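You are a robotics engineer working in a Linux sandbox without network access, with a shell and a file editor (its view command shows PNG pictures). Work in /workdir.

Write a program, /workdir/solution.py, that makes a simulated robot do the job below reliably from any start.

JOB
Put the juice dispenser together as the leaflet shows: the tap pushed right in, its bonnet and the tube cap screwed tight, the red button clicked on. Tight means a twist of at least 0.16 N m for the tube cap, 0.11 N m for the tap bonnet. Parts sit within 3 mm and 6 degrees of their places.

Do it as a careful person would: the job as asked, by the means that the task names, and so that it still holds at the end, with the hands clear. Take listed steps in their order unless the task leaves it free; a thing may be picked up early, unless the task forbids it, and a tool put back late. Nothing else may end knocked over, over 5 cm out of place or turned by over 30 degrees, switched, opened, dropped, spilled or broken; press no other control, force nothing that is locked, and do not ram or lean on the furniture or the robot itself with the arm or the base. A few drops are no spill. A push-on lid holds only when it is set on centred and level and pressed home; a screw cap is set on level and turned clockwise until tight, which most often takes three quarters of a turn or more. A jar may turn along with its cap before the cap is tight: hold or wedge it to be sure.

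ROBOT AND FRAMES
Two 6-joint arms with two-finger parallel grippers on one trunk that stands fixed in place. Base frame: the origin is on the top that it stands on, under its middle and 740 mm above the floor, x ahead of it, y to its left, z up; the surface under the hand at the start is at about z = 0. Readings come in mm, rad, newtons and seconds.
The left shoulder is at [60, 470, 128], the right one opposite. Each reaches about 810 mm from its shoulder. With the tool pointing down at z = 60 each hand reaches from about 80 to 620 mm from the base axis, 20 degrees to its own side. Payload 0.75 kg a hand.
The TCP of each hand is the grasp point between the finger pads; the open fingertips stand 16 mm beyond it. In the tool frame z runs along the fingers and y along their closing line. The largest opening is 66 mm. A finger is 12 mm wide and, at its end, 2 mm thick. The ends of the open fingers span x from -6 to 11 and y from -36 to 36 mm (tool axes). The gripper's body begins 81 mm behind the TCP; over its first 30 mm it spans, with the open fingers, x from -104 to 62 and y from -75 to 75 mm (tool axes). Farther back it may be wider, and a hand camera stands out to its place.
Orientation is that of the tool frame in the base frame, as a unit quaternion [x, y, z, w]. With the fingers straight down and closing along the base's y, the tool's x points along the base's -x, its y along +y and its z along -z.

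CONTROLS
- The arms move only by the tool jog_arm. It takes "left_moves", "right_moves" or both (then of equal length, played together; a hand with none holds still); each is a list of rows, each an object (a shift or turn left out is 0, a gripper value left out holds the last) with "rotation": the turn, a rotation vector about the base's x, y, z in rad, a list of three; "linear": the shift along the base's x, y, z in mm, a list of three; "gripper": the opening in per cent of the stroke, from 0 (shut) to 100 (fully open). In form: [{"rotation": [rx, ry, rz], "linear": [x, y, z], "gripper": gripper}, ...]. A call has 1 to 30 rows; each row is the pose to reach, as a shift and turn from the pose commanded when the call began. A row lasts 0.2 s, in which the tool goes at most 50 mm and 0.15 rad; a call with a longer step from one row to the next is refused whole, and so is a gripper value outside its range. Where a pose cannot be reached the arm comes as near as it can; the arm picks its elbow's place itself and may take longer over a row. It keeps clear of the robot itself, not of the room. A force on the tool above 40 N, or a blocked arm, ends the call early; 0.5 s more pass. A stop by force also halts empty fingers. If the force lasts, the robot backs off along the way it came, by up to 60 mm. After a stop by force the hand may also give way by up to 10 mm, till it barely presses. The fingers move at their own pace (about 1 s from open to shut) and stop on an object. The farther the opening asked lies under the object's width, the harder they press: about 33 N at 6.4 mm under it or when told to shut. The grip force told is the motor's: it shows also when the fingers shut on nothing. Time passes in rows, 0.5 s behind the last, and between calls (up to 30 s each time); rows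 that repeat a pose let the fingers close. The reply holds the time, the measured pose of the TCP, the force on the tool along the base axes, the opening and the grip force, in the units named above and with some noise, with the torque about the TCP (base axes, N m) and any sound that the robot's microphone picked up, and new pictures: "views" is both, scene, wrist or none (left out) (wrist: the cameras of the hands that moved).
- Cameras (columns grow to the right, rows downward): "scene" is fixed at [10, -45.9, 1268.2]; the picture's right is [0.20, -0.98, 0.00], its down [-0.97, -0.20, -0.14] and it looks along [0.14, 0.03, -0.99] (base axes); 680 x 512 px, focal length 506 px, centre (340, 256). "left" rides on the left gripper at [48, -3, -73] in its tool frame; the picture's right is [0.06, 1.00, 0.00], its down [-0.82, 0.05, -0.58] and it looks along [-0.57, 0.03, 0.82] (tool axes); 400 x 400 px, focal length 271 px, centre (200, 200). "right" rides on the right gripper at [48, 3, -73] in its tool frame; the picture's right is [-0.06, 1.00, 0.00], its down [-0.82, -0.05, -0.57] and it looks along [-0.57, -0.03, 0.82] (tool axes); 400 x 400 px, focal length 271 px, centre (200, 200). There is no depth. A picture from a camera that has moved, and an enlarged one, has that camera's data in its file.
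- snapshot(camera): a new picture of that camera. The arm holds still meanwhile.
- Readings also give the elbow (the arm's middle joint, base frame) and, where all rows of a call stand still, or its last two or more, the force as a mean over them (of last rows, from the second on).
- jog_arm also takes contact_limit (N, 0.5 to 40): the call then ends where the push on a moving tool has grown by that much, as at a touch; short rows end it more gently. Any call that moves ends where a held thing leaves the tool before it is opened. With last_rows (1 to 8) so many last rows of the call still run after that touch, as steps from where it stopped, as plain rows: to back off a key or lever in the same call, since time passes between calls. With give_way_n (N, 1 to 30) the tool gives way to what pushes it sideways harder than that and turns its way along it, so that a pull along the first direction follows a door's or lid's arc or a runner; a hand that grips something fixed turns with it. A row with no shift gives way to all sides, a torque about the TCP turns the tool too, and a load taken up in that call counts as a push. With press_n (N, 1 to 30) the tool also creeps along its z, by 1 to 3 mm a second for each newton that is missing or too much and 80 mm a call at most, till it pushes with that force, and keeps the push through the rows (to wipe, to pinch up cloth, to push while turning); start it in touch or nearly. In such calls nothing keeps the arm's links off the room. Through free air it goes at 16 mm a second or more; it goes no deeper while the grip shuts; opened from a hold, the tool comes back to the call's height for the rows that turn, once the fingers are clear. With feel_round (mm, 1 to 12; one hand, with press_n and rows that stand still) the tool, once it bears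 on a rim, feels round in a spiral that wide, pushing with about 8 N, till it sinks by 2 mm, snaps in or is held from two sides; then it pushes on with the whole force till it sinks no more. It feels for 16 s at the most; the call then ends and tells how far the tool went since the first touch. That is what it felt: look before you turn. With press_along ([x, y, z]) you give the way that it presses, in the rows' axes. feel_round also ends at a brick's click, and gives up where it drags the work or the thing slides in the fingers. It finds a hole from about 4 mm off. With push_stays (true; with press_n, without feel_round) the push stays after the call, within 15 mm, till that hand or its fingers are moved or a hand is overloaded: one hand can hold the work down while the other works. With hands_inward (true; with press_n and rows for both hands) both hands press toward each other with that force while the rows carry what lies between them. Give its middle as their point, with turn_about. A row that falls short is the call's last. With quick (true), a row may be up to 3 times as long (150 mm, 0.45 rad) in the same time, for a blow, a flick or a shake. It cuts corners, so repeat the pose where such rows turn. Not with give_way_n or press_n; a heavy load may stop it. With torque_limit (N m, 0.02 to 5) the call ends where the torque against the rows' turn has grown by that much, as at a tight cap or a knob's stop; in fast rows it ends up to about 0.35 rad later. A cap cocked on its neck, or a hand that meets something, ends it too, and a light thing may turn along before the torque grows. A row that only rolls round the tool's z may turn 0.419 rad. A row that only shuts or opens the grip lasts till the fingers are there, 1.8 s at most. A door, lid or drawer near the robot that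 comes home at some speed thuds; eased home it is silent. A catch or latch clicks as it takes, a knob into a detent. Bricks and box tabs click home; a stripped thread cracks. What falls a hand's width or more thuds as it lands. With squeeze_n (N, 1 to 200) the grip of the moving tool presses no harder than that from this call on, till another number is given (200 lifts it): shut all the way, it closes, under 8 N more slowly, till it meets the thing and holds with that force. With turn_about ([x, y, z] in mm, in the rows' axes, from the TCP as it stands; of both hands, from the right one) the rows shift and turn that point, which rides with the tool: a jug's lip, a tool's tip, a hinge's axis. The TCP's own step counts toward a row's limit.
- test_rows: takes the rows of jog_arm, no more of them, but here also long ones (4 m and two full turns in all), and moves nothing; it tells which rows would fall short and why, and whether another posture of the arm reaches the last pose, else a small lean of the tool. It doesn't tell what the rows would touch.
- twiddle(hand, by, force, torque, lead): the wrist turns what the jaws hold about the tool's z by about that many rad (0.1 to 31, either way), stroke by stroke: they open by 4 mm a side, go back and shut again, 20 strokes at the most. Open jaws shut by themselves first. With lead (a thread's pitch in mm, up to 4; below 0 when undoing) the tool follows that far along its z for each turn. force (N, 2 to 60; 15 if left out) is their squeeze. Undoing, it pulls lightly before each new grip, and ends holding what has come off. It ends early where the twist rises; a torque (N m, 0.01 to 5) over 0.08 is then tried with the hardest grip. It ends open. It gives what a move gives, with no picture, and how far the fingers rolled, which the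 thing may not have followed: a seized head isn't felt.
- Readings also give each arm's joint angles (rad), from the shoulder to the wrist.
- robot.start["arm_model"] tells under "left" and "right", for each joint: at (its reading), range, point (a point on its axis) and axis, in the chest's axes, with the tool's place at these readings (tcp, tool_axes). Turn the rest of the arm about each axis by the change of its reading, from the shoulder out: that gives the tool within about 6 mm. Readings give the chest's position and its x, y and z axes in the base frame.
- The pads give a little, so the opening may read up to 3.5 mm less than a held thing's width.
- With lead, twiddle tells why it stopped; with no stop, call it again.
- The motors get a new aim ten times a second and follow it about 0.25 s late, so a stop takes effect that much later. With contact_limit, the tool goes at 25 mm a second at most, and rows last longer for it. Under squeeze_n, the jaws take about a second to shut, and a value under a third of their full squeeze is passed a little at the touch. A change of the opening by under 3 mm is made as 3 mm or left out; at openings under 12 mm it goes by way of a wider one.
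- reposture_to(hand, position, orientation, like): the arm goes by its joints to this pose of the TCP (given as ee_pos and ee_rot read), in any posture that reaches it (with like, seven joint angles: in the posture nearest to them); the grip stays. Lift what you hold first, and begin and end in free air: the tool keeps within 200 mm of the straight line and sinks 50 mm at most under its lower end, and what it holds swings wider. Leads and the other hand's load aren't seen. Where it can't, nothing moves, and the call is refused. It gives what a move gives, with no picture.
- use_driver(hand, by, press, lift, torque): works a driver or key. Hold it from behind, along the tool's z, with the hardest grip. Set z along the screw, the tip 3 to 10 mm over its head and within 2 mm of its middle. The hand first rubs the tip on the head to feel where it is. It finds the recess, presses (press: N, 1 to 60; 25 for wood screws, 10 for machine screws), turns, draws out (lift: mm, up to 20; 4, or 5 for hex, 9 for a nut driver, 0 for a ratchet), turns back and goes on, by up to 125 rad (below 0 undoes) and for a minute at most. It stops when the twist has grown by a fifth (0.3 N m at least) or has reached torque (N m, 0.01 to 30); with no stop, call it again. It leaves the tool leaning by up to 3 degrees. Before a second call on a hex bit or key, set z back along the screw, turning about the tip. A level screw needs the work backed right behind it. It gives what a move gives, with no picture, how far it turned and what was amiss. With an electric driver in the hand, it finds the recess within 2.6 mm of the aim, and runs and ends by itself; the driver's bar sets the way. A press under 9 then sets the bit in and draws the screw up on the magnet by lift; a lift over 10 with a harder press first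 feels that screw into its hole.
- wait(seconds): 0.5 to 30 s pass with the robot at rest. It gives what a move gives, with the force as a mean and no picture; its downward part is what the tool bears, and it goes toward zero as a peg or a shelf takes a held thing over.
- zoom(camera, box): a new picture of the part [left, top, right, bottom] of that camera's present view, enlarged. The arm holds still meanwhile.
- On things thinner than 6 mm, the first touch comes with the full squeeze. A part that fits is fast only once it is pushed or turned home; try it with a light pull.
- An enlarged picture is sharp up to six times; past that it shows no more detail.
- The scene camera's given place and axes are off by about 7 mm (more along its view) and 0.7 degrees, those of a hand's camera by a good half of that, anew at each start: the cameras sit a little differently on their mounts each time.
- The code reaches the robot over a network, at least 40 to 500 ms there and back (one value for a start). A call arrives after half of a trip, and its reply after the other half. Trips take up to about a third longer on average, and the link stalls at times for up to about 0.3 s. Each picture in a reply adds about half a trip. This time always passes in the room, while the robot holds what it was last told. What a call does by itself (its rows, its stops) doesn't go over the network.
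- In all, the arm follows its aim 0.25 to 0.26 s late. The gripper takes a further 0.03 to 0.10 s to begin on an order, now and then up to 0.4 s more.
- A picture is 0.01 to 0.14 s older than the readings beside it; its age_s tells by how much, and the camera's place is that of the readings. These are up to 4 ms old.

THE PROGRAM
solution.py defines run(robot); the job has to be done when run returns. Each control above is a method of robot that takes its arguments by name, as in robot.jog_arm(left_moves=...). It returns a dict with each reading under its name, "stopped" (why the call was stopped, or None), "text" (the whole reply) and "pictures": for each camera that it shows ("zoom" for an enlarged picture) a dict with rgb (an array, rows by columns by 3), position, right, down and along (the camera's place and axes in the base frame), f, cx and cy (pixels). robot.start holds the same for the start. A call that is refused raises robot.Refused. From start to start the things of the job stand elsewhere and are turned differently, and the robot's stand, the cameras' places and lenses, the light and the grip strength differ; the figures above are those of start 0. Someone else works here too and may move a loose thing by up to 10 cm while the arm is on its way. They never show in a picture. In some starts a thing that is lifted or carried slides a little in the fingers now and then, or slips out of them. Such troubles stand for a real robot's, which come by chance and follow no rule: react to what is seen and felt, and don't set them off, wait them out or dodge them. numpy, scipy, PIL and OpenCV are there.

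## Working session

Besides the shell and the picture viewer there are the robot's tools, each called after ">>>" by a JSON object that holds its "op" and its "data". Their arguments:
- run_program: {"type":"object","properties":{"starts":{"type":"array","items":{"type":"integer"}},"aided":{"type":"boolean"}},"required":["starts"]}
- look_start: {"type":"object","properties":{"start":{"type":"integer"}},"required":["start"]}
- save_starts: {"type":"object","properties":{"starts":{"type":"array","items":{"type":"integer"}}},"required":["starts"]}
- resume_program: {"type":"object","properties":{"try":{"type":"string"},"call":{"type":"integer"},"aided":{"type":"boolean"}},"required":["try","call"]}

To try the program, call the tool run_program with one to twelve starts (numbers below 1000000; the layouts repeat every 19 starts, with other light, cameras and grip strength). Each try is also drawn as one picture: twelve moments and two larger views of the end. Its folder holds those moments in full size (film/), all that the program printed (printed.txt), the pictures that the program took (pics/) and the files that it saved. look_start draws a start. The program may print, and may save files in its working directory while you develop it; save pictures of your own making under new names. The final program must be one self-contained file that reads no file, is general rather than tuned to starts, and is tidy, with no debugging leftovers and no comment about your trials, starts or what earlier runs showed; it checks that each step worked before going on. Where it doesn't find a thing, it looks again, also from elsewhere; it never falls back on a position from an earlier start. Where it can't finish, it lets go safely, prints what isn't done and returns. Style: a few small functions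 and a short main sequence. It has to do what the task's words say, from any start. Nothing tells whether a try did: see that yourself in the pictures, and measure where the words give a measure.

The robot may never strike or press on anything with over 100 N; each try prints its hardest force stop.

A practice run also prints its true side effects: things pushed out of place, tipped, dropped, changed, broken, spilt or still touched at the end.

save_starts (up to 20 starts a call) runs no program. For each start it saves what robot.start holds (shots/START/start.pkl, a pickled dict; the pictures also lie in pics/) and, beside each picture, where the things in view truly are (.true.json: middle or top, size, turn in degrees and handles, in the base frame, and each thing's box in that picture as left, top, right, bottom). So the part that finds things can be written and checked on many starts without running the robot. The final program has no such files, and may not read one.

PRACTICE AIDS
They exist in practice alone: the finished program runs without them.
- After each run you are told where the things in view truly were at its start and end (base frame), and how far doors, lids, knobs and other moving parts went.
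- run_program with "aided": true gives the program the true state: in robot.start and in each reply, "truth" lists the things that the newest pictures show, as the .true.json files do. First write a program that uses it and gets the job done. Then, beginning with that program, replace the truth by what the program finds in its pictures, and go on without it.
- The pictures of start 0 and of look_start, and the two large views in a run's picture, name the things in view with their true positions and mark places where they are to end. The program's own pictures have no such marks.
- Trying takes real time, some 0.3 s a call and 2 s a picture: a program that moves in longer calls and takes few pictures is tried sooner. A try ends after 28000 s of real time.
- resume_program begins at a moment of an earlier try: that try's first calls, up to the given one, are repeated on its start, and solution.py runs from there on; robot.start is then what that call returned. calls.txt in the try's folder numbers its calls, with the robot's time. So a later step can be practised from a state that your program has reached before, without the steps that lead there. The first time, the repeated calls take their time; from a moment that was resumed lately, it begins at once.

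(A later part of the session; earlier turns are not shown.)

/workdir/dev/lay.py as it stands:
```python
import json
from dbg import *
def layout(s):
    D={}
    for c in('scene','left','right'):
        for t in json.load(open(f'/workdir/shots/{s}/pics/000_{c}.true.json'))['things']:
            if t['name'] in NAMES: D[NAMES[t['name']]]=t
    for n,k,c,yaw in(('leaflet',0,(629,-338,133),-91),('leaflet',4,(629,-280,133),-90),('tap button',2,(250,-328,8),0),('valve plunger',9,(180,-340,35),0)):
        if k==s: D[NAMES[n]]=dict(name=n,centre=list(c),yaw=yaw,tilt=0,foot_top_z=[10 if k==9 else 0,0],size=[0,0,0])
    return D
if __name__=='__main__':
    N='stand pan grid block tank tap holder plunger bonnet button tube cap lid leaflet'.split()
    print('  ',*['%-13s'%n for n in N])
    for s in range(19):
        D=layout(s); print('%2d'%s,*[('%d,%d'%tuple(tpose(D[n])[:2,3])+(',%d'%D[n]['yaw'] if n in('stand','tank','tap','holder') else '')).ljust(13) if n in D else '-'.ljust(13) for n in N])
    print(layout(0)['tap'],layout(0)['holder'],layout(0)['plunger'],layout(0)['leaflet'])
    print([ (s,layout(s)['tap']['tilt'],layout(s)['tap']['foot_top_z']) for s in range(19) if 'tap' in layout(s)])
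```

```bash
cd /workdir; cat src/g_steps.py src/h_main.py
```

```text
# ---------------------------------------------------------------- fitting the parts

# Where a part ends in its parent, and how much it can shift there. The heights are counted from that place along the
# way out: where the hand looks, where the part meets the opening, how far it slides in freely, and where it is let go.
# Then the push that it gets, and the things that guide it there.
Seat = namedtuple('Seat', 'parent place play looks mouth free rest force marks')
SWING = adjoint(shift(y=TAP_OUT)) @ spread(1.5, 0.5, 0.003, 0.05) @ adjoint(shift(y=TAP_OUT)).T
SNUG = spread(1, 1, 0.015, 0.01)
SEATS = {
    'pan': Seat('stand', shift(0, -122.1, 6), SNUG, (36, 18), 6, 1, 0, 0, ['stand']),
    'grid': Seat('stand', shift(0, -122.1, 10), SNUG, (43, 25), 13, 2, 0, 0, ['stand']),
    'block': Seat('stand', shift(z=112), SNUG, (53, 35), 23, 0, 0, 3, ['stand']),
    'tank': Seat('stand', shift(z=135), spread(1.2, 0.3, 0.002, 0.04), (42, 24), 12, 0, 0, 3, ['stand']),
    'tap': Seat('tank', shift(0, -TAP_OUT, SPIGOT_HEIGHT), SWING + SNUG, (50, 35), 21, 10, 0, 14, ['stand', 'tank']),
    'plunger': Seat('tap', shift(z=-6.3), spread(1, 0.7, 0.04, 0.01), (55, 42), 29.3, 0, 0, 2, ['tap']),
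    'bonnet': Seat('tap', shift(z=11), SNUG, (58, 42), 20, 12.4, 6, 5, ['tap', 'plunger']),
    'button': Seat('tap', shift(z=32), SNUG, (37, 21), 12, 4, 0, 32, ['tap', 'plunger']),
    'tube': Seat('tank', shift(z=4), spread(1, 1.5, 0.02, 0.01), (132, 60, 28), 17, 0, 0, 3, ['stand', 'tank']),
    'cap': Seat('tube', shift(z=108), SNUG, (40, 24), 12, 6, 6, 4, ['tube']),
    'lid': Seat('tank', shift(z=112), SNUG, (45, 25), 8, 0, 0, 8, ['stand', 'tank']),
}
ON_TAP = ('plunger', 'bonnet', 'button')
DITHER = (0, 0), (1, 0), (-1, 0), (0, 1), (0, -1), (1.8, 0), (-1.8, 0)


def seat_of(cell, thing):
    """The pose in which the part belongs, and the way out of it."""
    seat = SEATS[thing.name]
    pose = cell.things[seat.parent].pose @ seat.place
    return pose, -pose[:3, Y] if thing.name == 'tap' else pose[:3, Z]


def expect_seated(cell, thing, doubt=0):
    cell.expect(thing, seat_of(cell, thing)[0], SEATS[thing.name].play + spread(doubt, doubt, 0, 0))


def misfit(cell, thing, height):
    """How far a part is beside its seat, how far above the given height, and by what angle it is askew."""
    pose, out = seat_of(cell, thing)
    offset = thing.pose[:3, 3] - pose[:3, 3]
    if thing.round:
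        angle = np.arccos(min(thing.pose[:3, Z] @ pose[:3, Z], 1))
    else:
        angle = min(apart(thing.pose, pose @ spin)[1] for spin in thing.handle.turns)
    return norm(np.cross(offset, out)), offset @ out - height, angle


def look_at_seat(cell, arm, thing, afresh):
    """Measures the things that guide a part, which may have shifted, and the part if it is held."""
    seat = SEATS[thing.name]
    view = cell.hand_view(arm, seat_of(cell, thing)[0][:3, 3] + 25 * UP, 2 if thing.name in ON_TAP else 1)
    if arm.held:
        check_hold(cell, view, arm)
    seen = []
    for mark in (cell.things[name] for name in seat.marks):
        if afresh and mark.name in SEATS:
            expect_seated(cell, mark, 1)
        seen.append(cell.sight(view, mark))
    return view if seen[0] or seen[-1] else None


def clear_look(cell, arm, tool):
    """The tool pose beside the given one from which the camera sees most of what is around the held part's seat."""
    (seat, out), target, lens = seat_of(cell, arm.held), cell.things[SEATS[arm.held.name].parent], arm.lens
    ways = np.outer(np.cos(circle(8)), seat[:3, X]) + np.outer(np.sin(circle(8)), np.cross(out, seat[:3, X]))
    steps = np.concatenate([0 * ways[:1]] + [r * ways for r in (12, 24, 36, 52)])
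    poses = np.array([shift(*step) @ tool for step in steps])
    cost, shown = effort(cell, arm, poses, [], arm.gap, load=arm.load), []
    for pose in poses:
        into = inv(pose @ cell.survey.mount(lens.stance))
        lens.blockers = [(other.model, into @ (pose @ arm.grip if other is arm.held else other.pose))
                         for other in cell.known(but=[target]) if other is arm.held or other.base]
        points = apply(target.pose, lens.project(target.model, into @ target.pose)[0])
        shown.append(np.sum(1 / (1 + (norm(points - seat[:3, 3], axis=1) / 50) ** 4)))
    return poses[np.argmin(0.2 * cost + norm(steps, axis=1) / 150 - np.array(shown) / max(*shown, 1))]


def tool_over(cell, arm, spin, height, aside=(0, 0)):
    """The tool pose that holds the part at this height over its seat; a part for the stem is kept in line with it."""
    thing = arm.held
    pose, out = seat_of(cell, thing)
    if 'plunger' in SEATS[thing.name].marks:
        stem = apply(inv(pose) @ cell.things['plunger'].pose, 50 * UP)
        pose = pose @ shift(*stem[:2] * np.clip((height - 8) / 6, thing.name == 'button', 1))
    tool = shift(*height * out) @ pose @ spin @ inv(arm.grip)
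    across = tool[:3, Y] - out * (tool[:3, Y] @ out)
    return shift(*aside[0] * np.cross(across, out) + aside[1] * across) @ tool


def enter(cell, arm, spin, aside):
    """Feels the held part into its opening, and pushes it home or centres it there; tells whether it went."""
    seat = SEATS[arm.held.name]
    out = seat_of(cell, arm.held)[1]
    arm.glide(tool_over(cell, arm, spin, seat.looks[-1]))
    arm.glide(tool_over(cell, arm, spin, seat.mouth + 5, aside), 5)
    arm.settle(tool_over(cell, arm, spin, seat.mouth + 3, aside), 0.4 + np.abs(out))
    for height in max(seat.mouth - 7.5, seat.free), seat.free:
        goal = tool_over(cell, arm, spin, height, aside)
        arm.glide(goal, 3, free=False)
        arm.push(goal, -out, 6, -3)
        if -arm.error(goal)[:3] @ out > 3.5:
            return False
    goal = tool_over(cell, arm, spin, seat.rest, aside)
    if seat.force:
        arm.push(goal, -out, min(seat.force + max(arm.force @ out, 0), 35), 6)
    else:
        arm.settle(tool_over(cell, arm, spin, 1), (0.7, 0.7, 1))
    return -arm.error(goal)[:3] @ out < 3 and (cell.snapped or arm.held.name != 'button')


def insert(cell, arm, spin):
    """Brings the held part to its seat by sight, trying a little to each side if it does not go in."""
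    thing = arm.held
    seat = SEATS[thing.name]
    cell.travel(arm, tool_over(cell, arm, spin, seat.looks[0]))
    arm.way_out = seat_of(cell, thing)[1]
    for attempt, aside in enumerate(DITHER):
        seen = False
        for k, height in enumerate(seat.looks[-1:] if attempt else seat.looks):
            arm.glide(tool_over(cell, arm, spin, height), 8)
            arm.glide(clear_look(cell, arm, tool_over(cell, arm, spin, height)))
            seen |= bool(look_at_seat(cell, arm, thing, k == 0))
        if not seen:
            raise Trouble(f'the place for the {thing.name} does not show')
        if enter(cell, arm, spin, aside):
            return
        arm.relax()
    arm.glide(tool_over(cell, arm, spin, seat.looks[0]), 8)
    raise Trouble(f'the {thing.name} does not go in')


def is_seated(cell, arm, thing, height):
    """Looks from several sides whether the part sits at this height over its seat."""
    seat = SEATS[thing.name]
    marks = [cell.things[name] for name in seat.marks if name != 'plunger']
    for mark in marks:
        if mark.name in SEATS:
            expect_seated(cell, mark)
    cell.expect(thing, thing.pose, seat.play + spread(2, 2.5, 0.025, 0.02))
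    seen = inspect(cell, arm, marks + [thing])
    beside, above, askew = misfit(cell, thing, height)
    seated = seen and beside < (2.7 if thing.name == 'grid' else 4.5) and abs(above) < 2.5 and askew < 0.1
    thing.base = cell.things[seat.parent] if seated else None
    return seated


def brace(cell, arm, busy):
    """Holds the tank down at the back of its rim, with shut fingers, clear of the other arm's postures."""
    slants = np.radians(np.arange(-50, 51, 10))
    poses = cell.things['tank'].pose @ np.array(
        [turn(Z, side) @ shift(0, 63.5, 120) @ turn(Z, slant) @ turn(X, PI / 2 + 0.36) @ turn(Z, roll) @ shift(x, 0, 8)
         for side in np.radians([45, -45, 55, -55]) for roll, x in ((PI / 2, 11.3), (-PI / 2, -15.7)) for slant in slants])
    cost = effort(cell, arm, shift(z=14) @ poses, [25 * UP], 0) + 0.5 * np.tile(np.abs(slants), 8)
    ok = np.isfinite(cost)
    room = np.min([arm.room_beside(joints_for(arm.side, poses[ok]), q) for q in busy], axis=0, initial=np.inf)
    cost[ok] += np.where(room > 0, 0.05 * np.maximum(40 - room, 0), np.inf)
    if np.isinf(cost.min()):
        raise Trouble(f'the {arm.name} arm cannot hold the tank down')
    pose = poses[cost.argmin()]
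    cell.travel(arm, shift(z=35) @ pose, 0)
    arm.glide(shift(z=14) @ pose)
    arm.settle(shift(z=12) @ pose, (2, 2, 2))
    arm.glide(shift(z=6) @ pose, 3)
    arm.push(pose, -UP, max(arm.force[Z], 0) + 18, 12)


def withdraw(cell, arm):
    """Lifts the hand off whatever it touches and parks the arm."""
    if np.abs(arm.joints - REST).max() > 0.1:
        arm.relax()
        clear = shift(*30 * arm.way_out) @ arm.pose
        if cell.clearance(arm, arm.joints, load=arm.load) < 8 and slack(joints_for(arm.side, clear)) > -0.1:
            arm.glide(clear)
        cell.travel(arm, REST)


def approach(cell, thing):
    """The pose in which a part belongs, and the offsets from it that it comes by."""
    (goal, out), looks = seat_of(cell, thing), SEATS[thing.name].looks
    return goal, np.outer([looks[-1], looks[0]], out)


def fit(cell, thing):
    """Fetches a part, sets it in its place and checks it."""
    seat = SEATS[thing.name]
    if misfit(cell, thing, 0)[0] < 5 and is_seated(cell, nearest_arm(cell, thing), thing, seat.rest):
        return
    _, arm, _, spin = fetch(cell, thing, *approach(cell, thing), [cell.right] if thing.name in ON_TAP else cell.arms)
    if thing.name in ON_TAP:
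        tools = [tool_over(cell, arm, spin, height) for height in (0, *seat.looks)]
        brace(cell, arm.other, joints_for(arm.side, np.array(tools)))
    insert(cell, arm, spin)
    release(cell, arm, 31)
    withdraw(cell, arm.other)
    if not is_seated(cell, arm, thing, seat.rest):
        raise Trouble(f'the {thing.name} does not sit in its place')


# ---------------------------------------------------------------- bringing the stand within reach

# Where the left hand reaches tap and tube from straight above, with the stand's front toward the robot or away from it.
WORKPLACES = shift(255, 55) @ turn(Z, -PI / 2), shift(195, 60) @ turn(Z, PI / 2)
RING_PINCHES = np.concatenate([turn(Z, side) @ shift(y=69) @ half @ from_above(143, TILTS[:7])
                               for side in np.radians(np.arange(-150, 151, 15)) for half in turns(2)])
# The point of the stand about which its friction on the table acts, and how far that friction is spread.
FOOT_CENTRE, FOOT_RADIUS = np.array([0, -30, 0]), 90


def workplace(cell):
    return min(WORKPLACES, key=lambda pose: apart(pose, cell.things['stand'].pose)[1])


def clear_the_way(cell, stand):
    """Moves loose parts out of the path along which the stand is to be drawn."""
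    path = [(stand.model[:1], pose) for pose in between(stand.pose, workplace(cell), 30, 0.1)]
    for thing in cell.known():
        if thing.handle and not thing.base:
            points = apply(thing.pose, SURFACE[thing.name]) * (1, 1, 0)
            if min(distance(model, pose, points).min() for model, pose in path) < 25:
                move_aside(cell, thing, path)


def drag(cell, arm, stand, goal):
    """Draws the stand by its ring toward the goal, pinching where it will turn as it should."""
    pinches = stand.pose @ RING_PINCHES
    moves = (goal @ RING_PINCHES - pinches)[:, :3, 3] * (1, 1, 0)
    levers = (pinches[:, :3, 3] - apply(stand.pose, FOOT_CENTRE)) * (1, 1, 0)
    yaws = np.cross(levers, moves)[:, Z] / (FOOT_RADIUS ** 2 + (levers ** 2).sum(1))
    cost = 10 * np.abs(yaws - to_vector(goal @ inv(stand.pose))[5]) + np.arccos(-pinches[:, Z, Z].clip(-1, 1))
    cost += effort(cell, arm, pinches, [40 * UP], 26, [stand])
    cost += effort(cell, arm, goal @ RING_PINCHES, [40 * UP], 26, [stand])
    if np.isinf(cost.min()):
        raise Trouble('the stand is out of reach')
    pinch, move, yaw = RING_PINCHES[cost.argmin()], moves[cost.argmin()], yaws[cost.argmin()]
    cell.travel(arm, shift(z=40) @ stand.pose @ pinch, 26)
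    spot(cell, arm, stand)
    arm.glide(shift(z=5) @ stand.pose @ pinch)
    arm.settle(stand.pose @ pinch, (1.5, 1.5, 1))
    start = arm.pose
    arm.set_gap(0)
    for share in np.linspace(0, 1, int(norm(move) / 20) + 2)[1:]:
        arm.push(nudged(start, share * np.r_[move, 0, 0, yaw]), move / norm(move), 33, 0)
    arm.relax()
    cell.expect(stand, arm.pose @ inv(start) @ stand.pose, on_table(stand.pose, 6, 0.1))
    arm.set_gap(26)
    arm.glide(shift(z=45) @ arm.pose)
    next(views_of(cell, arm, apply(stand.pose, np.array([0, -30, 80])), (260, 340), 1), None)
    spot(cell, arm, stand)


def bring_near(cell, stand):
    """Draws the stand, a short way at a time, to where the screw caps can be turned."""
    clear_the_way(cell, stand)
    for _ in range(12):
        goal = workplace(cell)
        length, angle = apart(stand.pose, goal)
        if length < 12 and angle < 0.15:
            return withdraw(cell, cell.left)
        drag(cell, cell.left, stand, between(stand.pose, goal, 80, 0.4)[0])
    raise Trouble('the stand does not come within reach')


def fit_in_stand(cell, thing):
    """Fits a part where the stand is, if an arm can; else draws the stand near and takes the tank out of the way."""
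    stand, tank = cell.things['stand'], cell.things['tank']
    if misfit(cell, thing, 0)[0] > 30 and best_carry(cell, thing, thing.pose, *approach(cell, thing)).cost > 5:
        bring_near(cell, stand)
        goal, offsets = approach(cell, thing)
        if apart(tank.pose, goal)[0] < 230 and np.isinf(best_carry(cell, thing, thing.pose, goal, offsets).cost):
            move_aside(cell, tank, [([Tube(130, 0, 10)], goal)])
    fit(cell, thing)


# ---------------------------------------------------------------- screwing

def free_rolls(cell, arm, thing):
    """The longest run of postures, in clockwise order, in which the upright hand can be around the thing."""
    q = np.tile(joints_for(arm.side, shift(*thing.pose[:3, 3]) @ from_above(9, [0], 0)[0]), (113, 1))
    q[:, 5] = -arm.side * np.linspace(-2.8, 2.8, len(q))
    near = [other for other in cell.known() if norm(other.pose[:2, 3] - thing.pose[:2, 3]) < 10]
    free = (slack(q) > -0.1) & (cell.clearance(arm, q, opening(thing, 9), [o for o in near if o.name != 'tank']) > 3.5)
    runs = np.split(np.arange(len(q)), np.flatnonzero(np.diff(free)) + 1)
    run = max(runs, key=lambda run: free[run].sum() - 0.02 * abs(run.mean() - len(q) / 2))
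    if free[run].sum() < 8:
        raise Trouble(f'there is no room to turn the {thing.name}')
    return q[run]


def straddle(cell, arm, thing):
    """Brings the open, upright fingers around a fitted part; returns the postures through which they can turn it."""
    rolls = free_rolls(cell, arm, thing)
    for height in 38, 22:
        cell.travel(arm, shift(z=height) @ chain(arm.side, rolls[len(rolls) // 2])[-1], opening(thing, 12))
        view = look_at_seat(cell, arm, thing, True) or cell.hand_view(arm)
        cell.expect(thing, thing.pose, spread(2, 2, 0.02, 0.01))
        if not cell.sight(view, thing):
            raise Trouble(f'the {thing.name} does not show')
        rolls = free_rolls(cell, arm, thing)
    tool = chain(arm.side, rolls[len(rolls) // 2])[-1]
    arm.settle(shift(z=20) @ tool, (1, 1, 3))
    arm.glide(shift(z=3) @ tool, 5)
    return rolls


def regrip(cell, arm, thing, tool):
    """Opens the fingers around the thing, takes them to the tool pose and shuts them."""
    arm.relax()
    arm.set_gap(opening(thing, 9))
    arm.follow([joints_for(arm.side, tool)])
    arm.settle(tool, (0.8, 0.8, 1))
    arm.set_gap(0)
    if abs(arm.gap + 1.5 - thing.handle.width) > 4:
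        raise Trouble(f'the fingers miss the {thing.name}')


def leave(cell, arm, thing):
    """Lets go of a screwed part and checks that it is right down."""
    arm.relax()
    arm.set_gap(opening(thing, 9))
    arm.glide(shift(z=35) @ arm.pose)
    expect_seated(cell, thing)
    if not is_seated(cell, arm, thing, 0):
        raise Trouble(f'the {thing.name} is not right down')


def tighten(arm, tool, span, torque, force=None):
    """Turns the gripped part clockwise from the tool pose by up to the span; tells whether it took the torque."""
    turned, twist = 0.0, 0.0
    while turned < span - 0.02:
        step = min(0.07 if twist > 0.08 or force else 0.22, span - turned)
        arm.bear(tool @ turn(Z, turned), tool @ turn(Z, turned + step), force)
        turned, twist = turned + step, arm.twist()
        if twist > torque - 0.04 and arm.twist(4) > torque:
            return True
    return False


def screw_bonnet(cell, bonnet):
    arm = cell.left
    rolls = straddle(cell, arm, bonnet)
    tool, span = chain(arm.side, rolls[0])[-1], abs(rolls[-1, 5] - rolls[0, 5])
    left = max(misfit(cell, bonnet, 0)[1], 0)
    for turned in np.arange(0, 10 * PI, span):
        regrip(cell, arm, bonnet, shift(z=-min(turned / PI, left)) @ tool)
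        if tighten(arm, shift(z=-min(turned / PI, left)) @ tool, span, 0.18):
            return leave(cell, arm, bonnet)
    raise Trouble('the bonnet does not come tight')


def wedge(cell, arm, cap, tool):
    """Leans the tube till its foot jams in the socket and turns the cap on; tells whether it came tight."""
    foot = cell.things['tube'].pose[:3, 3]
    inward = SHOULDER[arm.side] - foot
    pivot = shift(*foot) @ turn(Z, np.arctan2(inward[Y], inward[X])) @ shift(x=20)
    leans = pivot @ turn(Y, np.radians([0, 0, 0, 0, 3, 6, 8, 10, 11, 12, 13])) @ inv(pivot) @ tool
    regrip(cell, arm, cap, tool)
    for last, pose in zip(leans, leans[1:]):
        arm.bear(last, pose, 12)
    tight = tighten(arm, leans[-1], 1.1, 0.23, 12)
    arm.relax()
    leans = leans[:2:-1] @ turn(Z, to_vector(inv(leans[-1]) @ arm.pose)[5])
    for last, pose in zip(leans, leans[1:]):
        arm.bear(last, pose, 8)
    return tight


def screw_cap(cell, cap):
    """Runs the cap down while pressing the tube against its socket, and then tightens it with the tube wedged."""
    arm = cell.left
    rolls = straddle(cell, arm, cap)
    left, span = max(misfit(cell, cap, 0)[1], 0), abs(rolls[-1, 5] - rolls[0, 5])
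    for turned in np.arange(0, 4.6 * PI, span):
        tool = shift(z=-min(1.5 * turned / PI, left)) @ chain(arm.side, rolls[0])[-1]
        regrip(cell, arm, cap, tool)
        poses = tool @ turn(Z, np.r_[0, 0, np.arange(0, span, 0.4)])
        for last, pose in zip(poses, poses[1:]):
            arm.bear(last, pose, 13)
            if arm.twist() > 0.2:
                break
    tool = shift(z=-left) @ chain(arm.side, rolls[np.abs(rolls[:, 5] - 0.4 * arm.side).argmin()])[-1]
    if not any(wedge(cell, arm, cap, tool) for _ in range(10)):
        raise Trouble('the cap does not come tight')
    leave(cell, arm, cap)


def square_up(cell, bonnet):
    """Takes the tap by its bonnet, pushes it home once more and swings the tank to the middle of its notch."""
    arm, stand = cell.left, cell.things['stand']
    rolls = straddle(cell, arm, bonnet)
    tool = chain(arm.side, rolls[len(rolls) // 2])[-1]
    regrip(cell, arm, bonnet, tool)
    inward = cell.things['tap'].pose[:3, Y]
    arm.push(tool, inward, max(-arm.force @ inward, 0) + 10, 8)
    arm.relax()
    aside = apply(inv(stand.pose), bonnet.pose[:3, 3])[X]
    goal = shift(*-aside * stand.pose[:3, X]) @ arm.pose @ turn(Z, aside / TAP_OUT)
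    arm.glide(goal, 3, free=False)
    arm.settle(goal, (1.5, 1, 3))
    cell.expect(cell.things['tank'], stand.pose @ SEATS['tank'].place, SEATS['tank'].play)
    leave(cell, arm, bonnet)


# ---------------------------------------------------------------- the job

def free_hands(cell):
    """Lays down what the hands still hold and parks the arms."""
    for arm in sorted(cell.arms, key=lambda arm: not arm.held):
        arm.relax()
        if not (arm.held and arm.gap > arm.held.handle.width - 6 and cell.sight_held(cell.hand_view(arm), arm, 0.2)):
            arm.held = None
            arm.set_gap(arm.gap + 12)
        withdraw(cell, arm)
    for arm in cell.arms:
        if arm.held:
            lay_by(cell, arm)


def recover(cell):
    """Frees the hands after a mishap and finds out where the thing last handled has got to."""
    free_hands(cell)
    thing = cell.focus
    cell.expect(thing, thing.pose, spread(4, 3, 0.06, 0.08))
    if not inspect(cell, nearest_arm(cell, thing), [thing]):
        find(cell, thing)


def persist(cell, action, thing):
    """Does a step and parks the arms, starting over when it goes wrong."""
    cell.focus = thing
    for attempt in range(5):
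        try:
            if attempt:
                recover(cell)
                park(cell)
            action(cell, thing)
            return park(cell)
        except Trouble as trouble:
            print(f'{thing.name}: {trouble}')
    raise Trouble(f'too much goes wrong with the {thing.name}')


def park(cell):
    for arm in cell.arms:
        withdraw(cell, arm)


STEPS = [('fit the drip pan', fit_in_stand, 'pan'), ('fit the drip grid', fit_in_stand, 'grid'),
         ('fit the cooling block', fit_in_stand, 'block'), ('bring the stand within reach', bring_near, 'stand'),
         ('fit the tank', fit, 'tank'), ('push the tap in', fit, 'tap'), ('fit the plunger', fit, 'plunger'),
         ('set the bonnet on', fit, 'bonnet'), ('screw the bonnet tight', screw_bonnet, 'bonnet'),
         ('click the button on', fit, 'button'), ('fit the ice tube', fit, 'tube'),
         ('set the cap on', fit, 'cap'), ('screw the cap tight', screw_cap, 'cap'),
         ('square the tank up', square_up, 'bonnet'), ('put the lid on', fit, 'lid')]


def run(robot):
    cell, to_do = Cell(robot), list(STEPS)
    try:
        look_around(cell)
        while to_do:
            _, action, name = to_do[0]
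            persist(cell, action, cell.things[name])
            to_do.pop(0)
    except Trouble as trouble:
        print(f'Stopped: {trouble}. Not done:', ', '.join(step[0] for step in to_do))
```

```bash
cd /workdir; cat src/b_parts.py src/e_looking.py; cat dev/full.py; ls dev
```

```text
# ---------------------------------------------------------------- the parts
# A part's origin is the middle of its foot. The stand's lies under its column and
# the tap's where its two axes cross. The front of stand, tank and tap is their -y.

ALONG_Y = turn(X, -PI / 2)
LEANING = shift(y=-96.5) @ turn(X, -PI / 6)
HEXAGON = [np.array([np.cos(a), 0, np.sin(a)]) for a in np.arange(7) * PI / 3 + PI / 6]
SPIGOT_HEIGHT, TAP_OUT = 20.5, 121.5
MODELS = {
    'stand': [Box((147.5, 235.7, 11.2), shift(y=-44.3), 'top'), Tube(71, 11.2, 112), Tube(71, 112, 147, 67, drawn='top'),
              ring(66.9, 112.3), rectangle(93, 59.1, 11.2, y=-122.1, dark=True)]
    + [Box((21.2, 16.2, 23), shift(x, y, 112)) for x in (-28.9, 28.9) for y in (-37.4, 37.4)]
    + [Box((10.8, 43, 23), shift(x, 0, 112)) for x in (-54.1, 54.1)],
    'pan': [Box((90, 56, 1), drawn=None), rectangle(90.4, 55.7, 15.5), rectangle(84.9, 51.2, 15.5), rectangle(81.1, 45.9, 2)]
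    + [Box((90, 2, 14), shift(y=y), None) for y in (-26.7, 26.7)]
    + [Box((2, 56, 14), shift(x=x), None) for x in (-43.7, 43.7)],
    'grid': [Box((80, 46, 21), drawn='top')] + [rectangle(4.2, 35, 21, x, dark=True) for x in range(-32, 33, 8)],
    'block': [Box((95, 56, 21), drawn='top')],
    'tank': [Tube(65, 0, 120, 62, drawn='top', opaque=False), Tube(65, 0, 3, opaque=False),
             Tube(25.3, 3, 21, 21.1, drawn='top', opaque=False),
             Tube(12.9, -87.3, -63, place=shift(z=SPIGOT_HEIGHT) @ ALONG_Y),
             Line([9.9 * c + (0, -87.4, SPIGOT_HEIGHT) for c in HEXAGON], dark=True)],
    'tap': [Tube(12, -16, 22.5), ring(8.3, 23), Tube(5.8, -32, -16), Tube(9.5, 8, 29, place=ALONG_Y), Tube(12.3, 29, 34, place=ALONG_Y),
            Tube(8, 34, 55, place=ALONG_Y, drawn=None), Line([9.3 * c + (0, 54.5, 0) for c in HEXAGON])]
    + [Line([9.3 * c + (0, y, 0) for y in (35, 54)]) for c in HEXAGON[:6]],
    'plunger': [Tube(6.1, 0, 24), Tube(3.5, 24, 49.4), ring(2.8, 50.2)],
    'bonnet': [Tube(16.2, 0, 15.3), ring(4.3, 16)],
    'button': [Tube(11, 0, 13), Tube(8, 13, 16, drawn='top')],
    'tube': [Tube(20, 0, 120, 18.3)],
    'cap': [Tube(24.15, 0, 15.8)],
    'lid': [Tube(67, 7.8, 10), Tube(45, 0, 18, drawn=None), Tube(20, 18, 28, drawn=None, opaque=False), Tube(12.7, 32.5, 46.2)],
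    'holder': [Box((110, 80, 22), drawn='top'), Tube(6.6, 21, 22.05, place=shift(-30, -21), drawn='top'),
               Box((20, 8, 7), shift(-28, 27, 22), None)],
    'leaflet': [Box((420, 4, 306), LEANING @ shift(y=2), None), Box((420, 130, 100), shift(y=31), None),
                Line(apply(LEANING, np.array([(-210, 0, 200), (-210, 0, 0), (210, 0, 0), (210, 0, 200)])))],
    'pole': [Tube(50, 0, 60), Tube(25, 0, 1300)],
    'clutter': [Box((1600, 1600, 130))],
}
CLARITY = {'tank': 0.45}


def surface_points(model):
    """Points that outline the solid shapes of a model."""
    return np.vstack([apply(s.place, s.edges(np.array([1e3, 0, 0]), 12)[0]) for s in model if s.solid and s.drawn]
                     or [model[1].edges(None, 12)[0]])


SURFACE = {name: surface_points(model) for name, model in MODELS.items()}
EXTENT = {name: norm(points[:, :2], axis=1).max() for name, points in SURFACE.items()}


def dots(width, depth, z, y=0.0, count=4):
    u, v = np.meshgrid(np.linspace(-0.5, 0.5, count), np.linspace(-0.5, 0.5, count))
    return np.c_[width * u.ravel(), depth * v.ravel() + y, np.full(u.size, z)]


def turns(count, share=1.0):
    return turn(Z, circle(count) * share)


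# What is looked for on the table, large things first: in which poses it is tried, and where it shows which colour.
LOOKS = {
    'stand': (turns(90), {'dark': dots(125, 60, 10, -TAP_OUT), 'pale': dots(70, 40, 112)}),
    'leaflet': (turn(Z, np.radians(np.arange(-120, -59))), {'pale': apply(LEANING @ turn(X, PI / 2), dots(400, 80, 0, 50, 6))}),
    'lid': (turns(1), {'dark': dots(12, 12, 46), 'grey': dots(80, 80, 15, count=2)}),
    'block': (turns(24, 0.5), {'blue': dots(82, 44, 21)}),
    'holder': (turns(60), {'wood': dots(96, 66, 22), 'dark': dots(3, 3, 22, -21, 2) + (-30, 0, 0)}),
    'tank': (turns(48), {'dark': dots(12, 10, 30, -77)}),
    'grid': (turns(24, 0.5), {'dark': dots(70, 36, 21)}),
    'pan': (turns(24, 0.5), {'grey': dots(66, 32, 3)}),
    'cap': (turns(1), {'blue': dots(26, 26, 16)}),
    'tube': (turns(1), {'dark': dots(20, 20, 120)}),
    'tap': (np.concatenate([turns(36) @ shift(z=12.2) @ turn(Y, roll) for roll in (PI / 2, -PI / 2)]),
            {'dark': np.array([(0, 0, -12), (0, 0, 4), (0, 0, 18), (0, 18, 0), (0, 0, -26)]), 'grey': np.array([(0, 43, 0), (0, 50, 0)])}),
    'button': (turns(1), {'red': dots(10, 10, 16)}),
    'bonnet': (turns(1), {'pale': dots(15, 15, 15, count=2)}),
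}


def from_above(z, tilts, x=2.0):
    """Tool poses that close along y on a point at this height, leaning by the given angles."""
    return np.array([shift(z=z) @ turn(Y, PI + tilt) @ shift(-x, 0, -10) for tilt in tilts])


# A part's width in the fingers, the tool poses that grasp it, and the turns that leave it the same.
Handle = namedtuple('Handle', 'width grasps turns')
TILTS = np.radians([0, 8, -8, 16, -16, 24, -24, 32, -32, 40, -40])
HANDLES = {
    'pan': Handle(56, np.concatenate([shift(x) @ from_above(14.8, TILTS) for x in (0, 20, -20, 32, -32)]), turns(2)),
    'grid': Handle(46, np.concatenate([shift(x) @ from_above(21.3, TILTS) for x in (0, 20, -20, 30, -30)]), turns(2)),
    'block': Handle(56, np.concatenate([shift(x) @ from_above(15, TILTS) for x in (0, 5, -5)]), turns(2)),
    'tank': Handle(3, np.concatenate([side @ shift(y=r) @ from_above(102, TILTS) for side in turns(24) for r in (-63.5, 63.5)]),
                   turns(1)),
    'tap': Handle(55, np.array([shift(z=-4.5) @ turn(Z, tilt) @ turn(Y, side) @ turn(Z, roll) @ shift(-2.5, 0, -9)
                                for tilt in TILTS for side in (PI / 2, -PI / 2) for roll in (PI / 2, -PI / 2)]), turns(1)),
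    'plunger': Handle(7, from_above(43, TILTS), turns(36)),
    'bonnet': Handle(32.6, from_above(9, TILTS, 0), turns(36)),
    'button': Handle(22, from_above(9, TILTS), turns(36)),
    'tube': Handle(40, from_above(104, TILTS), turns(36)),
    'cap': Handle(48.6, from_above(9, TILTS, 0), turns(36)),
    'lid': Handle(25.4, from_above(39.5, TILTS), turns(36)),
}
# The tap's spout and shank serve only to move it about on the table.
TAP_ENDS = [Handle(width, np.concatenate([place @ turn(Y, side) @ turn(Z, across) @ half @ from_above(0, TILTS)
                                          for side in (PI / 2, -PI / 2) for half in turns(2)]), turns(1))
            for width, place, across in ((11.6, shift(z=-25), 0), (18, shift(y=46), PI / 2))]


# ---------------------------------------------------------------- finding things

REST = np.array([0, -0.2, 0.9, 0, 1.9, 0])
# Postures from which a hand overlooks its half of the table.
STATIONS = np.array([(waist, -0.45, 1.49, 0, 2.08, 0) for waist in (0.15, 0.8, 1.45)]
                    + [(waist, 0.21, 0.98, 0, 1.95, 0) for waist in (1.15, 0.75, 0.35)])
HAND_CAMERA = np.array([48, 0, -73.0])
FREE_SIGHT = np.array([-np.sin(0.36), 0, np.cos(0.36)])


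def station_views(cell):
    views = []
    for arm in cell.arms:
        for q in STATIONS:
            if cell.clearance(arm, q, FULL_GAP) > 25:
                cell.travel(arm, q, FULL_GAP)
                views.append(cell.hand_view(arm))
        cell.travel(arm, REST)
    return views


def viewpoints(cell, arm, point, distances, count, room):
    """Free postures, as unlike each other as may be, in which the hand's camera sees the point ahead of the fingers."""
    spin, lean, roll = cell.random.uniform((-PI, 0, -PI), (PI, 1.1, PI), (2000, 3)).T
    poses = turn(Z, spin) @ turn(Y, lean) @ turn(Z, roll) @ turn(Y, PI)
    sight = HAND_CAMERA + cell.random.uniform(*distances, (len(poses), 1)) * FREE_SIGHT
    poses[:, :3, 3] = point - np.einsum('nij,nj->ni', poses[:, :3, :3], sight)
    q, eyes = joints_for(arm.side, poses), (poses @ shift(*HAND_CAMERA))[:, :3, 3]
    ok = (poses[:, Z, :3] @ FREE_SIGHT < -0.7) & (slack(q) > 0.05) & (np.abs(q[:, 3]) < 1.3)
    for thing in cell.known(but=[cell.things['clutter']]):
        if distance(thing.model, thing.pose, point) > 8:
            ok &= ~hidden(thing.model, apply(inv(thing.pose), point), apply(inv(thing.pose), eyes))
    if ok.any():
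        ok[ok] = cell.clearance(arm, q[ok], FULL_GAP) > room
    q, traits = q[ok], np.c_[q * (2, 2, 2, 1.5, 1.5, 0.6), eyes * 4 / distances[0]][ok]
    chosen = list(norm(q - arm.joints, axis=1).argsort()[:1])
    while 0 < len(chosen) < min(count, len(q)):
        chosen.append(norm(traits[:, None] - traits[chosen], axis=2).min(1).argmax())
    return list(q[chosen])


def views_of(cell, arm, point, distances, count, room=25, zoom=1):
    """Takes pictures of a point from several sides, one after the other."""
    postures = viewpoints(cell, arm, point, distances, count, room)
    while postures:
        cell.travel(arm, postures.pop(int(norm(np.array(postures) - arm.joints, axis=1).argmin())), FULL_GAP)
        yield cell.hand_view(arm, point, zoom)


def inspect(cell, arm, things):
    """Measures things from three sides around the last of them; tells whether that one showed."""
    small, seen = EXTENT[things[-1].name] < 60, 0
    points = apply(things[-1].pose, SURFACE[things[-1].name])
    top = np.r_[points.mean(0)[:2], points[:, Z].max() + 1]
    for view in views_of(cell, arm, top, (190, 250), 3, zoom=2 if small and np.ptp(points[:, Z]) < 60 else 1):
        seen += [cell.sight(view, thing) for thing in things][-1]
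    for thing in things:
        cell.put(thing, cell.survey.places[thing.place])
    return seen >= 2


def nearest_arm(cell, thing):
    return min(cell.arms, key=lambda arm: norm(thing.pose[:3, 3] - SHOULDER[arm.side]))


def overlaps(cell, thing, pose):
    """Whether a thing at this pose would stand inside another one."""
    points = apply(pose, SURFACE[thing.name])
    return any(np.mean(distance(other.model, other.pose, points) < 1) > 0.15
               for other in cell.known(but=[thing, cell.things['clutter']]) if not other.base)


def support(cell, views, thing, pose):
    """How strongly the views agree that the thing is at this pose, and the sightings that speak for it."""
    merits, sightings = [], []
    for view in views:
        if cell.in_view(view, thing, pose) > 0.5:
            guess, doubt = cell.survey.preview(view.stance, pose)
            fit = cell.match(view, thing, guess, doubt + on_table(pose, 2, 0.05))
            merits.append(min(fit.score / CLARITY.get(thing.name, 1), 1) * (0.3 + tint(view, thing.name, fit.pose)))
            if merits[-1] > 0.3:
                sightings.append((view.stance, fit))
    weights = 0.7 ** np.arange(len(merits))
    return np.dot(sorted(merits, reverse=True), weights) / (0.4 + weights.sum()), sightings


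def search(cell, views, things):
    """Looks for things anywhere on the table; returns those that it does not find."""
    hints = {thing: [] for thing in things}
    for view in views:
        view.blockers = []
        overhead = Overhead(view, cell.survey.camera(view.stance)[0])
        for thing in things:
            thing.pose = None
            hints[thing] += overhead.candidates(thing.name)
    for thing in things:
        poses = []
        for _, pose in sorted(hints[thing], key=lambda hint: -hint[0]):
            if len(poses) < 6 and not overlaps(cell, thing, pose) and all(np.dot(apart(pose, p), (1, 40)) > 14 for p in poses):
                poses.append(pose)
        merit, sightings, pose = max(((*support(cell, views, thing, pose), pose) for pose in poses),
                                     key=lambda found: found[0], default=(0, [], None))
        if merit > 0.3:
            cell.expect(thing, pose, on_table(pose, 30, 0.2))
            cell.survey.sightings += [(stance, thing.place, fit) for stance, fit in sightings]
            cell.survey.solve()
            thing.pose = cell.survey.places[thing.place]
    return [thing for thing in things if thing.pose is None]


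def find(cell, thing):
    """Looks for a thing that is not where it was, first around there and then all over the table."""
    thing.base, views, before = None, [], thing.pose
    if before is not None:
        arm = nearest_arm(cell, thing)
        views = list(views_of(cell, arm, before[:3, 3] * (1, 1, 0), (300, 400), 4))
        cell.travel(arm, REST)
    for _ in range(3):
        if views and not search(cell, views, [thing]):
            thing.pose, pose = before, thing.pose
            return cell.put(thing, pose)
        thing.pose = before
        views += station_views(cell)
    raise Trouble(f'the {thing.name} is nowhere to be seen')


def calibrate(cell, arm):
    """Measures the stand, and the clearest things around it, from very different postures."""
    things, seen = cell.things, 0
    for view in views_of(cell, arm, apply(things['stand'].pose, np.array([0, -20, 100])), (260, 380), 6, 39):
        seen += cell.sight(view, things['stand'])
        for thing in (things[name] for name in ('block', 'grid', 'cap', 'lid')):
            if thing.pose is not None and cell.in_view(view, thing, thing.pose) > 0.8:
                cell.sight(view, thing, 0.55)
    cell.travel(arm, REST)
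    if seen < 3:
        raise Trouble(f'the {arm.name} hand does not see the stand')


def look_around(cell):
    """Finds the stand and the parts, and calibrates both arms."""
    things = cell.things
    for arm in cell.arms:
        arm.follow([np.r_[arm.joints[0], REST[1:]], REST], gap=FULL_GAP)
    views = station_views(cell)
    for name in 'stand', 'leaflet':
        search(cell, views, [things[name]])
    if things['stand'].pose is None:
        find(cell, things['stand'])
    for arm in cell.arms:
        calibrate(cell, arm)
    missing = search(cell, views, [things[name] for name in list(LOOKS)[2:]])
    for point in table_grid([(150, -300), (500, 301)], 300).reshape(-1, 3):
        if missing:
            arm = cell.left if point[Y] > 0 else cell.right
            views += views_of(cell, arm, point, (300, 380), 2)
            cell.travel(arm, REST)
            missing = search(cell, views, missing)
    if missing:
        raise Trouble('not found: ' + ', '.join(thing.name for thing in missing))
    things['clutter'].pose = None
    cell.expect(things['plunger'], things['holder'].pose @ shift(35, -21, 10), spread(3, 0.5, 0.02, 0.01))
    things['plunger'].base = things['holder']
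import sys; sys.path.insert(0,'/workdir/dev')
from dbg import *
def run(robot):
    S.keep=True; drive(robot,patience=4)
__pycache__
build.py
conv.py
dbg.py
dbg_old.py
dims.py
ed.py
ex.py
fits.py
full.py
kin.py
lay.py
lg
lib0.py
m1.txt
m2.txt
meas.py
mock.py
old_solution_collect.py
plot.py
rect.py
scenes.py
self1.py
self2.py
self3.py
self4.py
self5.py
self6.py
selfBF.pkl
sheet.py
showlog.py
sol.py
sol_old.py
t1.py
t10.py
t11.py
t12.py
t13.py
t14.py
t15.py
t16.py
t17.py
t18.py
t19.py
t2.pkl
t2.py
t20.py
t21.py
t22.py
t23.py
t3.pkl
t3.py
t4.py
t5.py
t6.py
t7.py
t8.py
t9.py
tune.py
vis0.py
```

```bash
cd /workdir; cat dev/dbg.py; cat dev/mock.py; cat dev/t16.py; cat dev/lg; cat dev/ed.py; ls -d tries/* 2>/dev/null | tail -20; ls
```

```text
import sys,pickle,time,os,traceback; sys.path.insert(0,'/workdir/dev')
import numpy as np, cv2, sol
from sol import *
np.set_printoptions(precision=1,suppress=True,linewidth=220)
NAMES={'dispenser stand':'stand','drip pan':'pan','drip grid':'grid','cooling block':'block','juice tank':'tank','tap body':'tap','valve plunger':'plunger','ice tube':'tube','tank lid':'lid','tap bonnet':'bonnet','tap button':'button','tube cap':'cap','tap holder':'holder','leaflet':'leaflet'}
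class S: keep=False; calls=0; n=0; truth={}; log=None; t0=time.time(); cell=None; quiet=0; depth=0; t=0; step=0; last=''
def log(*a):
    if S.log is None: S.log=open('log.txt','a')
    print(*a,file=S.log,flush=True)
def tpose(t):
    n=NAMES[t['name']]; M=shift(*t['centre'])@turn(Z,np.radians(t['yaw']))
    if n=='tap': return M@(turn(Z,-PI/2)@turn(Y,PI/2) if t['tilt']>45 else np.eye(4))@shift(0,-22,4.3)
    M[2,3]=t['foot_top_z'][0] if t['tilt']<1 else t['centre'][2]-t['size'][2]/2
    return M@shift(y={'stand':44.3,'tank':11.3}.get(n,0))
def note(reply):
    for t in reply.get('truth') or []:
        if t['name'] in NAMES: S.truth[NAMES[t['name']]]=t
def vec(M):
    v=to_vector(M); return np.r_[v[:3],np.degrees(v[3:])]
def overlay(view,model,pose,text='',scale=1.5):
    im=cv2.resize(((view.rgb/255.)**.7*255).astype(np.uint8),None,fx=scale,fy=scale,interpolation=cv2.INTER_CUBIC)
    own,pts,uv,n,_=view.project(model,pose,5)
    for u,v in (uv+.5)*scale-.5: cv2.circle(im,(int(round(u*8)),int(round(v*8))),7,(0,255,0),-1,cv2.LINE_AA,3)
    cv2.putText(im,text,(3,16),0,.55,(255,0,255),1,cv2.LINE_AA); return im
def dump(im,name=''):
    os.makedirs('fit',exist_ok=True); cv2.imwrite('fit/%03d_%s.jpg'%(S.n,name),im[...,::-1],[1,85]); S.n+=1
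def wrap(cls,name,after):
    f=getattr(cls,name)
    def g(*a,**k):
        r=f(*a,**k); after(r,*a,**k); return r
    setattr(cls,name,g)
def on_call(r,cell,control,**k):
    S.calls+=1; note(r); S.cell=cell; S.t=r.get('time_s',S.t)
    extra=' / '.join(l for l in r['text'].split('\n') if l.strip() and not l.startswith(('left_','right_','chest','time_s','truth','pictures')) and 'joints allow a turn' not in l)
    if control in('snapshot','zoom'): log('   . #%d'%S.calls,control,k['camera']); return
    arms=[a for a in cell.arms if a.name+'_moves' in k or k.get('hand')==a.name] or cell.arms
    for a in arms:
        rows=k.get(a.name+'_moves',[])
        log('   . #%d t%.0f'%(S.calls,S.t),control[:4],a.name[0],len(rows),'g%.0f'%(rows[0]['gripper']*.66) if rows and 'gripper' in rows[0] else '',a.pose[:3,3],'F',a.force.round(),'M',a.moment.tolist(),'gap',a.gap,{x:y for x,y in k.items() if 'moves' not in x} or '')
    if r.get('stopped') or extra: log('  !! #%d'%S.calls,'STOP:',r.get('stopped'),'|',extra[:400])
def report(kind,ok,cell,view,thing,fit,guess):
    W=cell.survey.camera(view.stance)[0]@fit.pose; e=''
    if thing.name in S.truth:
        Tp=tpose(S.truth[thing.name]); e='vs truth %s'%(vec(inv(Tp)@W) if not thing.round else np.r_[W[:3,3]-Tp[:3,3],np.degrees(W[:2,2]),S.truth[thing.name]['tilt']])
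    log('  fit %d %s %s %s %s score %.2f n %d sur %.1f moved'%(S.n,kind,'ok' if ok else 'FAIL','lr'[view.stance.side<0],thing.name,fit.score,fit.count,getattr(fit,'surprise',-1)),vec(inv(guess)@fit.pose),e)
    if S.keep:
        os.makedirs('fit',exist_ok=True); pickle.dump(dict(name=thing.name,rgb=view.rgb,f=view.f,centre=view.centre,mask=view.mask.astype(bool),blockers=[(next(n for n in MODELS if MODELS[n] is m),p) for m,p in view.blockers],guess=guess,cov=S.fits[0][2],pose=fit.pose,camera=cell.survey.camera(view.stance)[0],truth=S.truth.get(thing.name),held=kind=='held'),open('fit/p%03d_%s.pkl'%(S.n,thing.name),'wb'))
    dump(overlay(view,thing.model,fit.pose,'%d %s %s %.2f'%(S.n,kind,thing.name,fit.score),1.5),thing.name)
def trace(mod,name):
    f=getattr(mod,name)
    def g(*a,**k):
        log('%s> %s'%('-'*S.depth,name),*[x.name for x in a if hasattr(x,'name')],'#%d t%.0f real %.0f'%(S.calls,S.t,time.time()-S.t0)); S.depth+=1
        try: r=f(*a,**k)
        except Trouble as e:
            if S.last is not e: log('XXXX',name,'raised:',e,[fr.name for fr in traceback.extract_tb(e.__traceback__) if fr.name!='g'][:8]); S.last=e
            raise
        finally: S.depth-=1
        if isinstance(r,(bool,np.bool_)): log('%s< %s'%('-'*S.depth,name),r)
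        return r
    setattr(mod,name,g)
def truth(cell,*names):
    for n in names:
        if n in S.truth:
            t=S.truth[n]; par=SEATS[n].parent if n in SEATS else None
            log('  TRUTH',n,t['centre'],'yaw',t['yaw'],'tilt',t['tilt'],t['foot_top_z'],'in seat',vec(inv(tpose(S.truth[par])@SEATS[n].place)@tpose(t)) if par in S.truth else '')
def checkpoint(cell,name):
    robot,cell.robot=cell.robot,None
    for a in cell.arms: a.lens.maps=None; a.lens.blockers=[]
    pickle.dump((cell,S.calls,S.truth),open(name+'.pkl','wb')); cell.robot=robot
    log('CHECKPOINT',name,'call',S.calls)
def restore(robot,path):
    cell,S.calls,S.truth=pickle.load(open('/workdir/runs/'+path+'.pkl','rb')); cell.robot=robot; S.cell=cell
    for t in cell.things.values():
        new=Thing(t.name); new.__dict__.update({k:v for k,v in t.__dict__.items() if k not in('model','handle')}); t.__dict__.update(new.__dict__)
    return cell
def install():
    wrap(Cell,'call',on_call); S.fits=[]
    wrap(Cell,'match',lambda fit,cell,view,thing,guess,cov: S.fits.append((fit,guess,cov)))
    sight,held=Cell.sight,Cell.sight_held
    def s1(cell,view,thing,*a,**k):
        S.fits=[]; ok=sight(cell,view,thing,*a,**k)
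        if S.fits: report('rest',ok,cell,view,thing,*S.fits[-1][:2])
        return ok
    def s2(cell,view,arm,*a,**k):
        S.fits=[]; ok=held(cell,view,arm,*a,**k)
        if S.fits: report('held',ok,cell,view,arm.held,max(zip(S.fits,sol.SLIDES),key=lambda f:f[0][0].score-f[1][2]*CLARITY.get(arm.held.name,1))[0][0],S.fits[0][1]); log('        ',[round(f[0].score,2) for f in S.fits])
        return ok
    Cell.sight,Cell.sight_held=s1,s2
    def on_search(r,cell,views,things):
        for t in things:
            if t.pose is None: log('  search',t.name,'MISSING'); continue
            e=t.pose[:3,3]-tpose(S.truth[t.name])[:3,3] if t.name in S.truth else ''
            log('  search',t.name,t.pose[:3,3],'yaw %.0f'%np.degrees(heading(t.pose)),'err',e)
    wrap(sol,'search',on_search)
    wrap(sol,'is_seated',lambda r,cell,arm,thing,h: (log('  misfit',np.array(sol.misfit(cell,thing,h))*(1,1,57.3)),truth(cell,thing.name)))
    for n in S.TRACE.split():
        if hasattr(sol,n): trace(sol,n)
S.TRACE='look_around station_views search find calibrate pick release put_down move move_aside fetch enter insert is_seated lay_by brace withdraw drag straddle regrip leave tighten wedge recover'
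def drive(robot,resume=None,stop=99,patience=2):
    rec=sol.recover; S.troubles=0
    def recover(cell):
        S.troubles+=1
        if S.troubles>patience: raise Trouble('x')
        rec(cell)
    sol.recover=recover
    install(); note(robot.start); first=0
    if resume:
        cell=restore(robot,resume); first=int(resume.split('ck')[-1]); sol.Cell=lambda r: cell
        if first>=0: sol.look_around=lambda c: None
    def stepper(k,text,action):
        def act(cell,thing):
            if S.step<=k and S.depth==0: checkpoint(cell,'ck%d'%k); S.step=k+1
            log('=== STEP',k,text,'#%d t%.0f real %.0f'%(S.calls,S.t,time.time()-S.t0))
            return action(cell,thing)
        return act
    sol.STEPS=[(t,stepper(k,t,a),n) for k,(t,a,n) in enumerate(sol.STEPS)][first:stop]
    try: sol.run(robot)
    except Exception: log(traceback.format_exc()); print(traceback.format_exc()[-600:]); raise
    if S.cell: checkpoint(S.cell,'ck%d'%min(stop,first+len(sol.STEPS)))
    log('END #%d t%.0f real %.0f'%(S.calls,S.t,time.time()-S.t0))
import sys,pickle,time,traceback,json
import numpy as np, sol
from sol import *
from dbg import tpose,vec
from lay import layout

np.set_printoptions(precision=1,suppress=True,linewidth=200)
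class Robot:
    class Refused(Exception): pass
    def __init__(s): s.start=pickle.load(open('/workdir/shots/0/start.pkl','rb'))
OUT=[]; ROOM=[99,'']
def jog(self,poses,gap=None):
    q=joints_for(self.side,poses[-1])
    if np.isnan(q).any(): OUT.append('[unreachable]'); return False
    self.reading=self.command=poses[-1]; self.q=q; self.force=np.zeros(3)
    if gap is not None: self.gap=gap or max(0,self.cell.things[CUR[0]].handle.width-1.5 if CUR[0] in HANDLES and self.side==CUR[1] else 0)
    if self.held: self.held.pose=self.pose@self.grip
    return True
CUR=['',1]
sol.DEAD_BAND[:]=0
Arm.jog=jog
def push(self,goal,way,force,beyond=4,step=3): self.jog([goal]); self.cell.snapped=True
Arm.push=push
def bear(self,last,goal,force=None): self.jog([goal]); self.n=getattr(self,'n',0)+1
Arm.bear=bear
Arm.twist=lambda self,readings=1: .3 if self.n%40>37 else 0
Cell.hand_view=lambda self,arm,point=None,zoom=2: arm.lens
Cell.sight=lambda self,view,thing,least=0: True
Cell.sight_held=lambda self,view,arm,least=0: True
def wrapf(name,f):
    g=getattr(sol,name)
    def h(*a,**k): f(*a,**k); return g(*a,**k)
    setattr(sol,name,h)
def onpick(cell,arm,thing,grasp):
    CUR[:]=thing.name,arm.side; P=thing.pose@grasp
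    OUT.append('%s:%s lean %d'%(thing.name,arm.name[0],round(np.degrees(np.arccos(min(1,-P[2,2]))))))
wrapf('pick',onpick)
wrapf('put_down',lambda c,a,p: OUT.append('->(%d,%d)'%tuple(p[:2,3])))
wrapf('enter',lambda c,a,s,d: OUT.append('q6 %d sl %.2f'%(np.degrees(a.q[5]),slack(a.q))))
wrapf('drag',lambda c,a,s,g: (OUT.append('d'),CUR.__setitem__(0,'')))
def onregrip(c,a,t,tool): CUR[:]=t.name,a.side
wrapf('regrip',onregrip)
fr=sol.free_rolls
def free_rolls(c,a,t):
    r=fr(c,a,t); m='rolls %d..%d'%tuple(np.degrees(r[[0,-1],5]))
    if OUT[-1]!=m: OUT.append(m)
    return r
sol.free_rolls=free_rolls
def go(s):
    c=Cell(Robot()); D=layout(s); T=c.things; T['clutter'].pose=None
    for n in D: c.expect(T[n],tpose(D[n]),spread(1,1,.01,.01))
    T['plunger'].base=T['holder']
    for a in c.arms: a.jog([chain(a.side,REST)[-1]])
    t=time.time(); OUT.clear()
    for text,action,name in STEPS:
        try: action(c,T[name]); park(c)
        except Trouble as e:
            OUT.append('!!!! %s: %s (line %s)'%(text,e,[f.name for f in traceback.extract_tb(e.__traceback__)][1:])); break
        OUT.append('|')
    print(s,'%.0fs'%(time.time()-t),' '.join(OUT),flush=True); return c
if __name__=='__main__':
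    for s in map(int,sys.argv[1:]): go(s)
import mock
from mock import *
g=Cell.travel
def travel(self,arm,goal,gap=None):
    try: g(self,arm,goal,gap)
    except Trouble:
        q = goal if goal.ndim == 1 else joints_for(arm.side, goal)
        ld=arm.held and (arm.held,arm.grip)
        print('from',arm.pose[:3,3],np.degrees(arm.joints),'to',chain(arm.side,q)[-1][:3,3],np.degrees(q),'rooms',self.clearance(arm,np.array([arm.joints,q]),max(arm.gap,gap or 0),load=ld),'held',arm.held and arm.held.name)
        for t in self.known():
            r=self.clearance(arm,np.array([arm.joints,q]),max(arm.gap,gap or 0),but=[o for o in self.known() if o is not t],load=ld)
            if r.min()<14: print('   ',t.name,r)
        raise
Cell.travel=travel
for s in sys.argv[1:]: go(int(s))
#!/bin/bash
# lg RUN from to [all]
f=$(ls -d /workdir/runs/*$1* | tail -1)/log.txt
awk -v a="$2" -v b="$3" '$0~a{p=1} p&&$0~b&&n>0{exit} p{n++;print}' $f | { if [ -n "$4" ]; then cat; else grep -v "^   \. " | grep -v "withdraw"; fi; } | sed 's/  */ /g; s/\[ /[/g; s/ real [0-9]*//' | cut -c1-200
import os; os.chdir('/workdir/src')
def edit(p,*pairs):
    s=open(p).read()
    for a,b in zip(pairs[::2],pairs[1::2]):
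        assert s.count(a)==1,(p,a,s.count(a)); s=s.replace(a,b)
    open(p,'w').write(s)
def swap(p,start,end,new):
    s=open(p).read(); a=s.index(start); b=s.index(end,a+1) if end else len(s); open(p,'w').write(s[:a]+new+s[b:])
dev
pics
runs
shots
solution.py
src
src_old
start0
tool_a.py
tool_layouts.py
```

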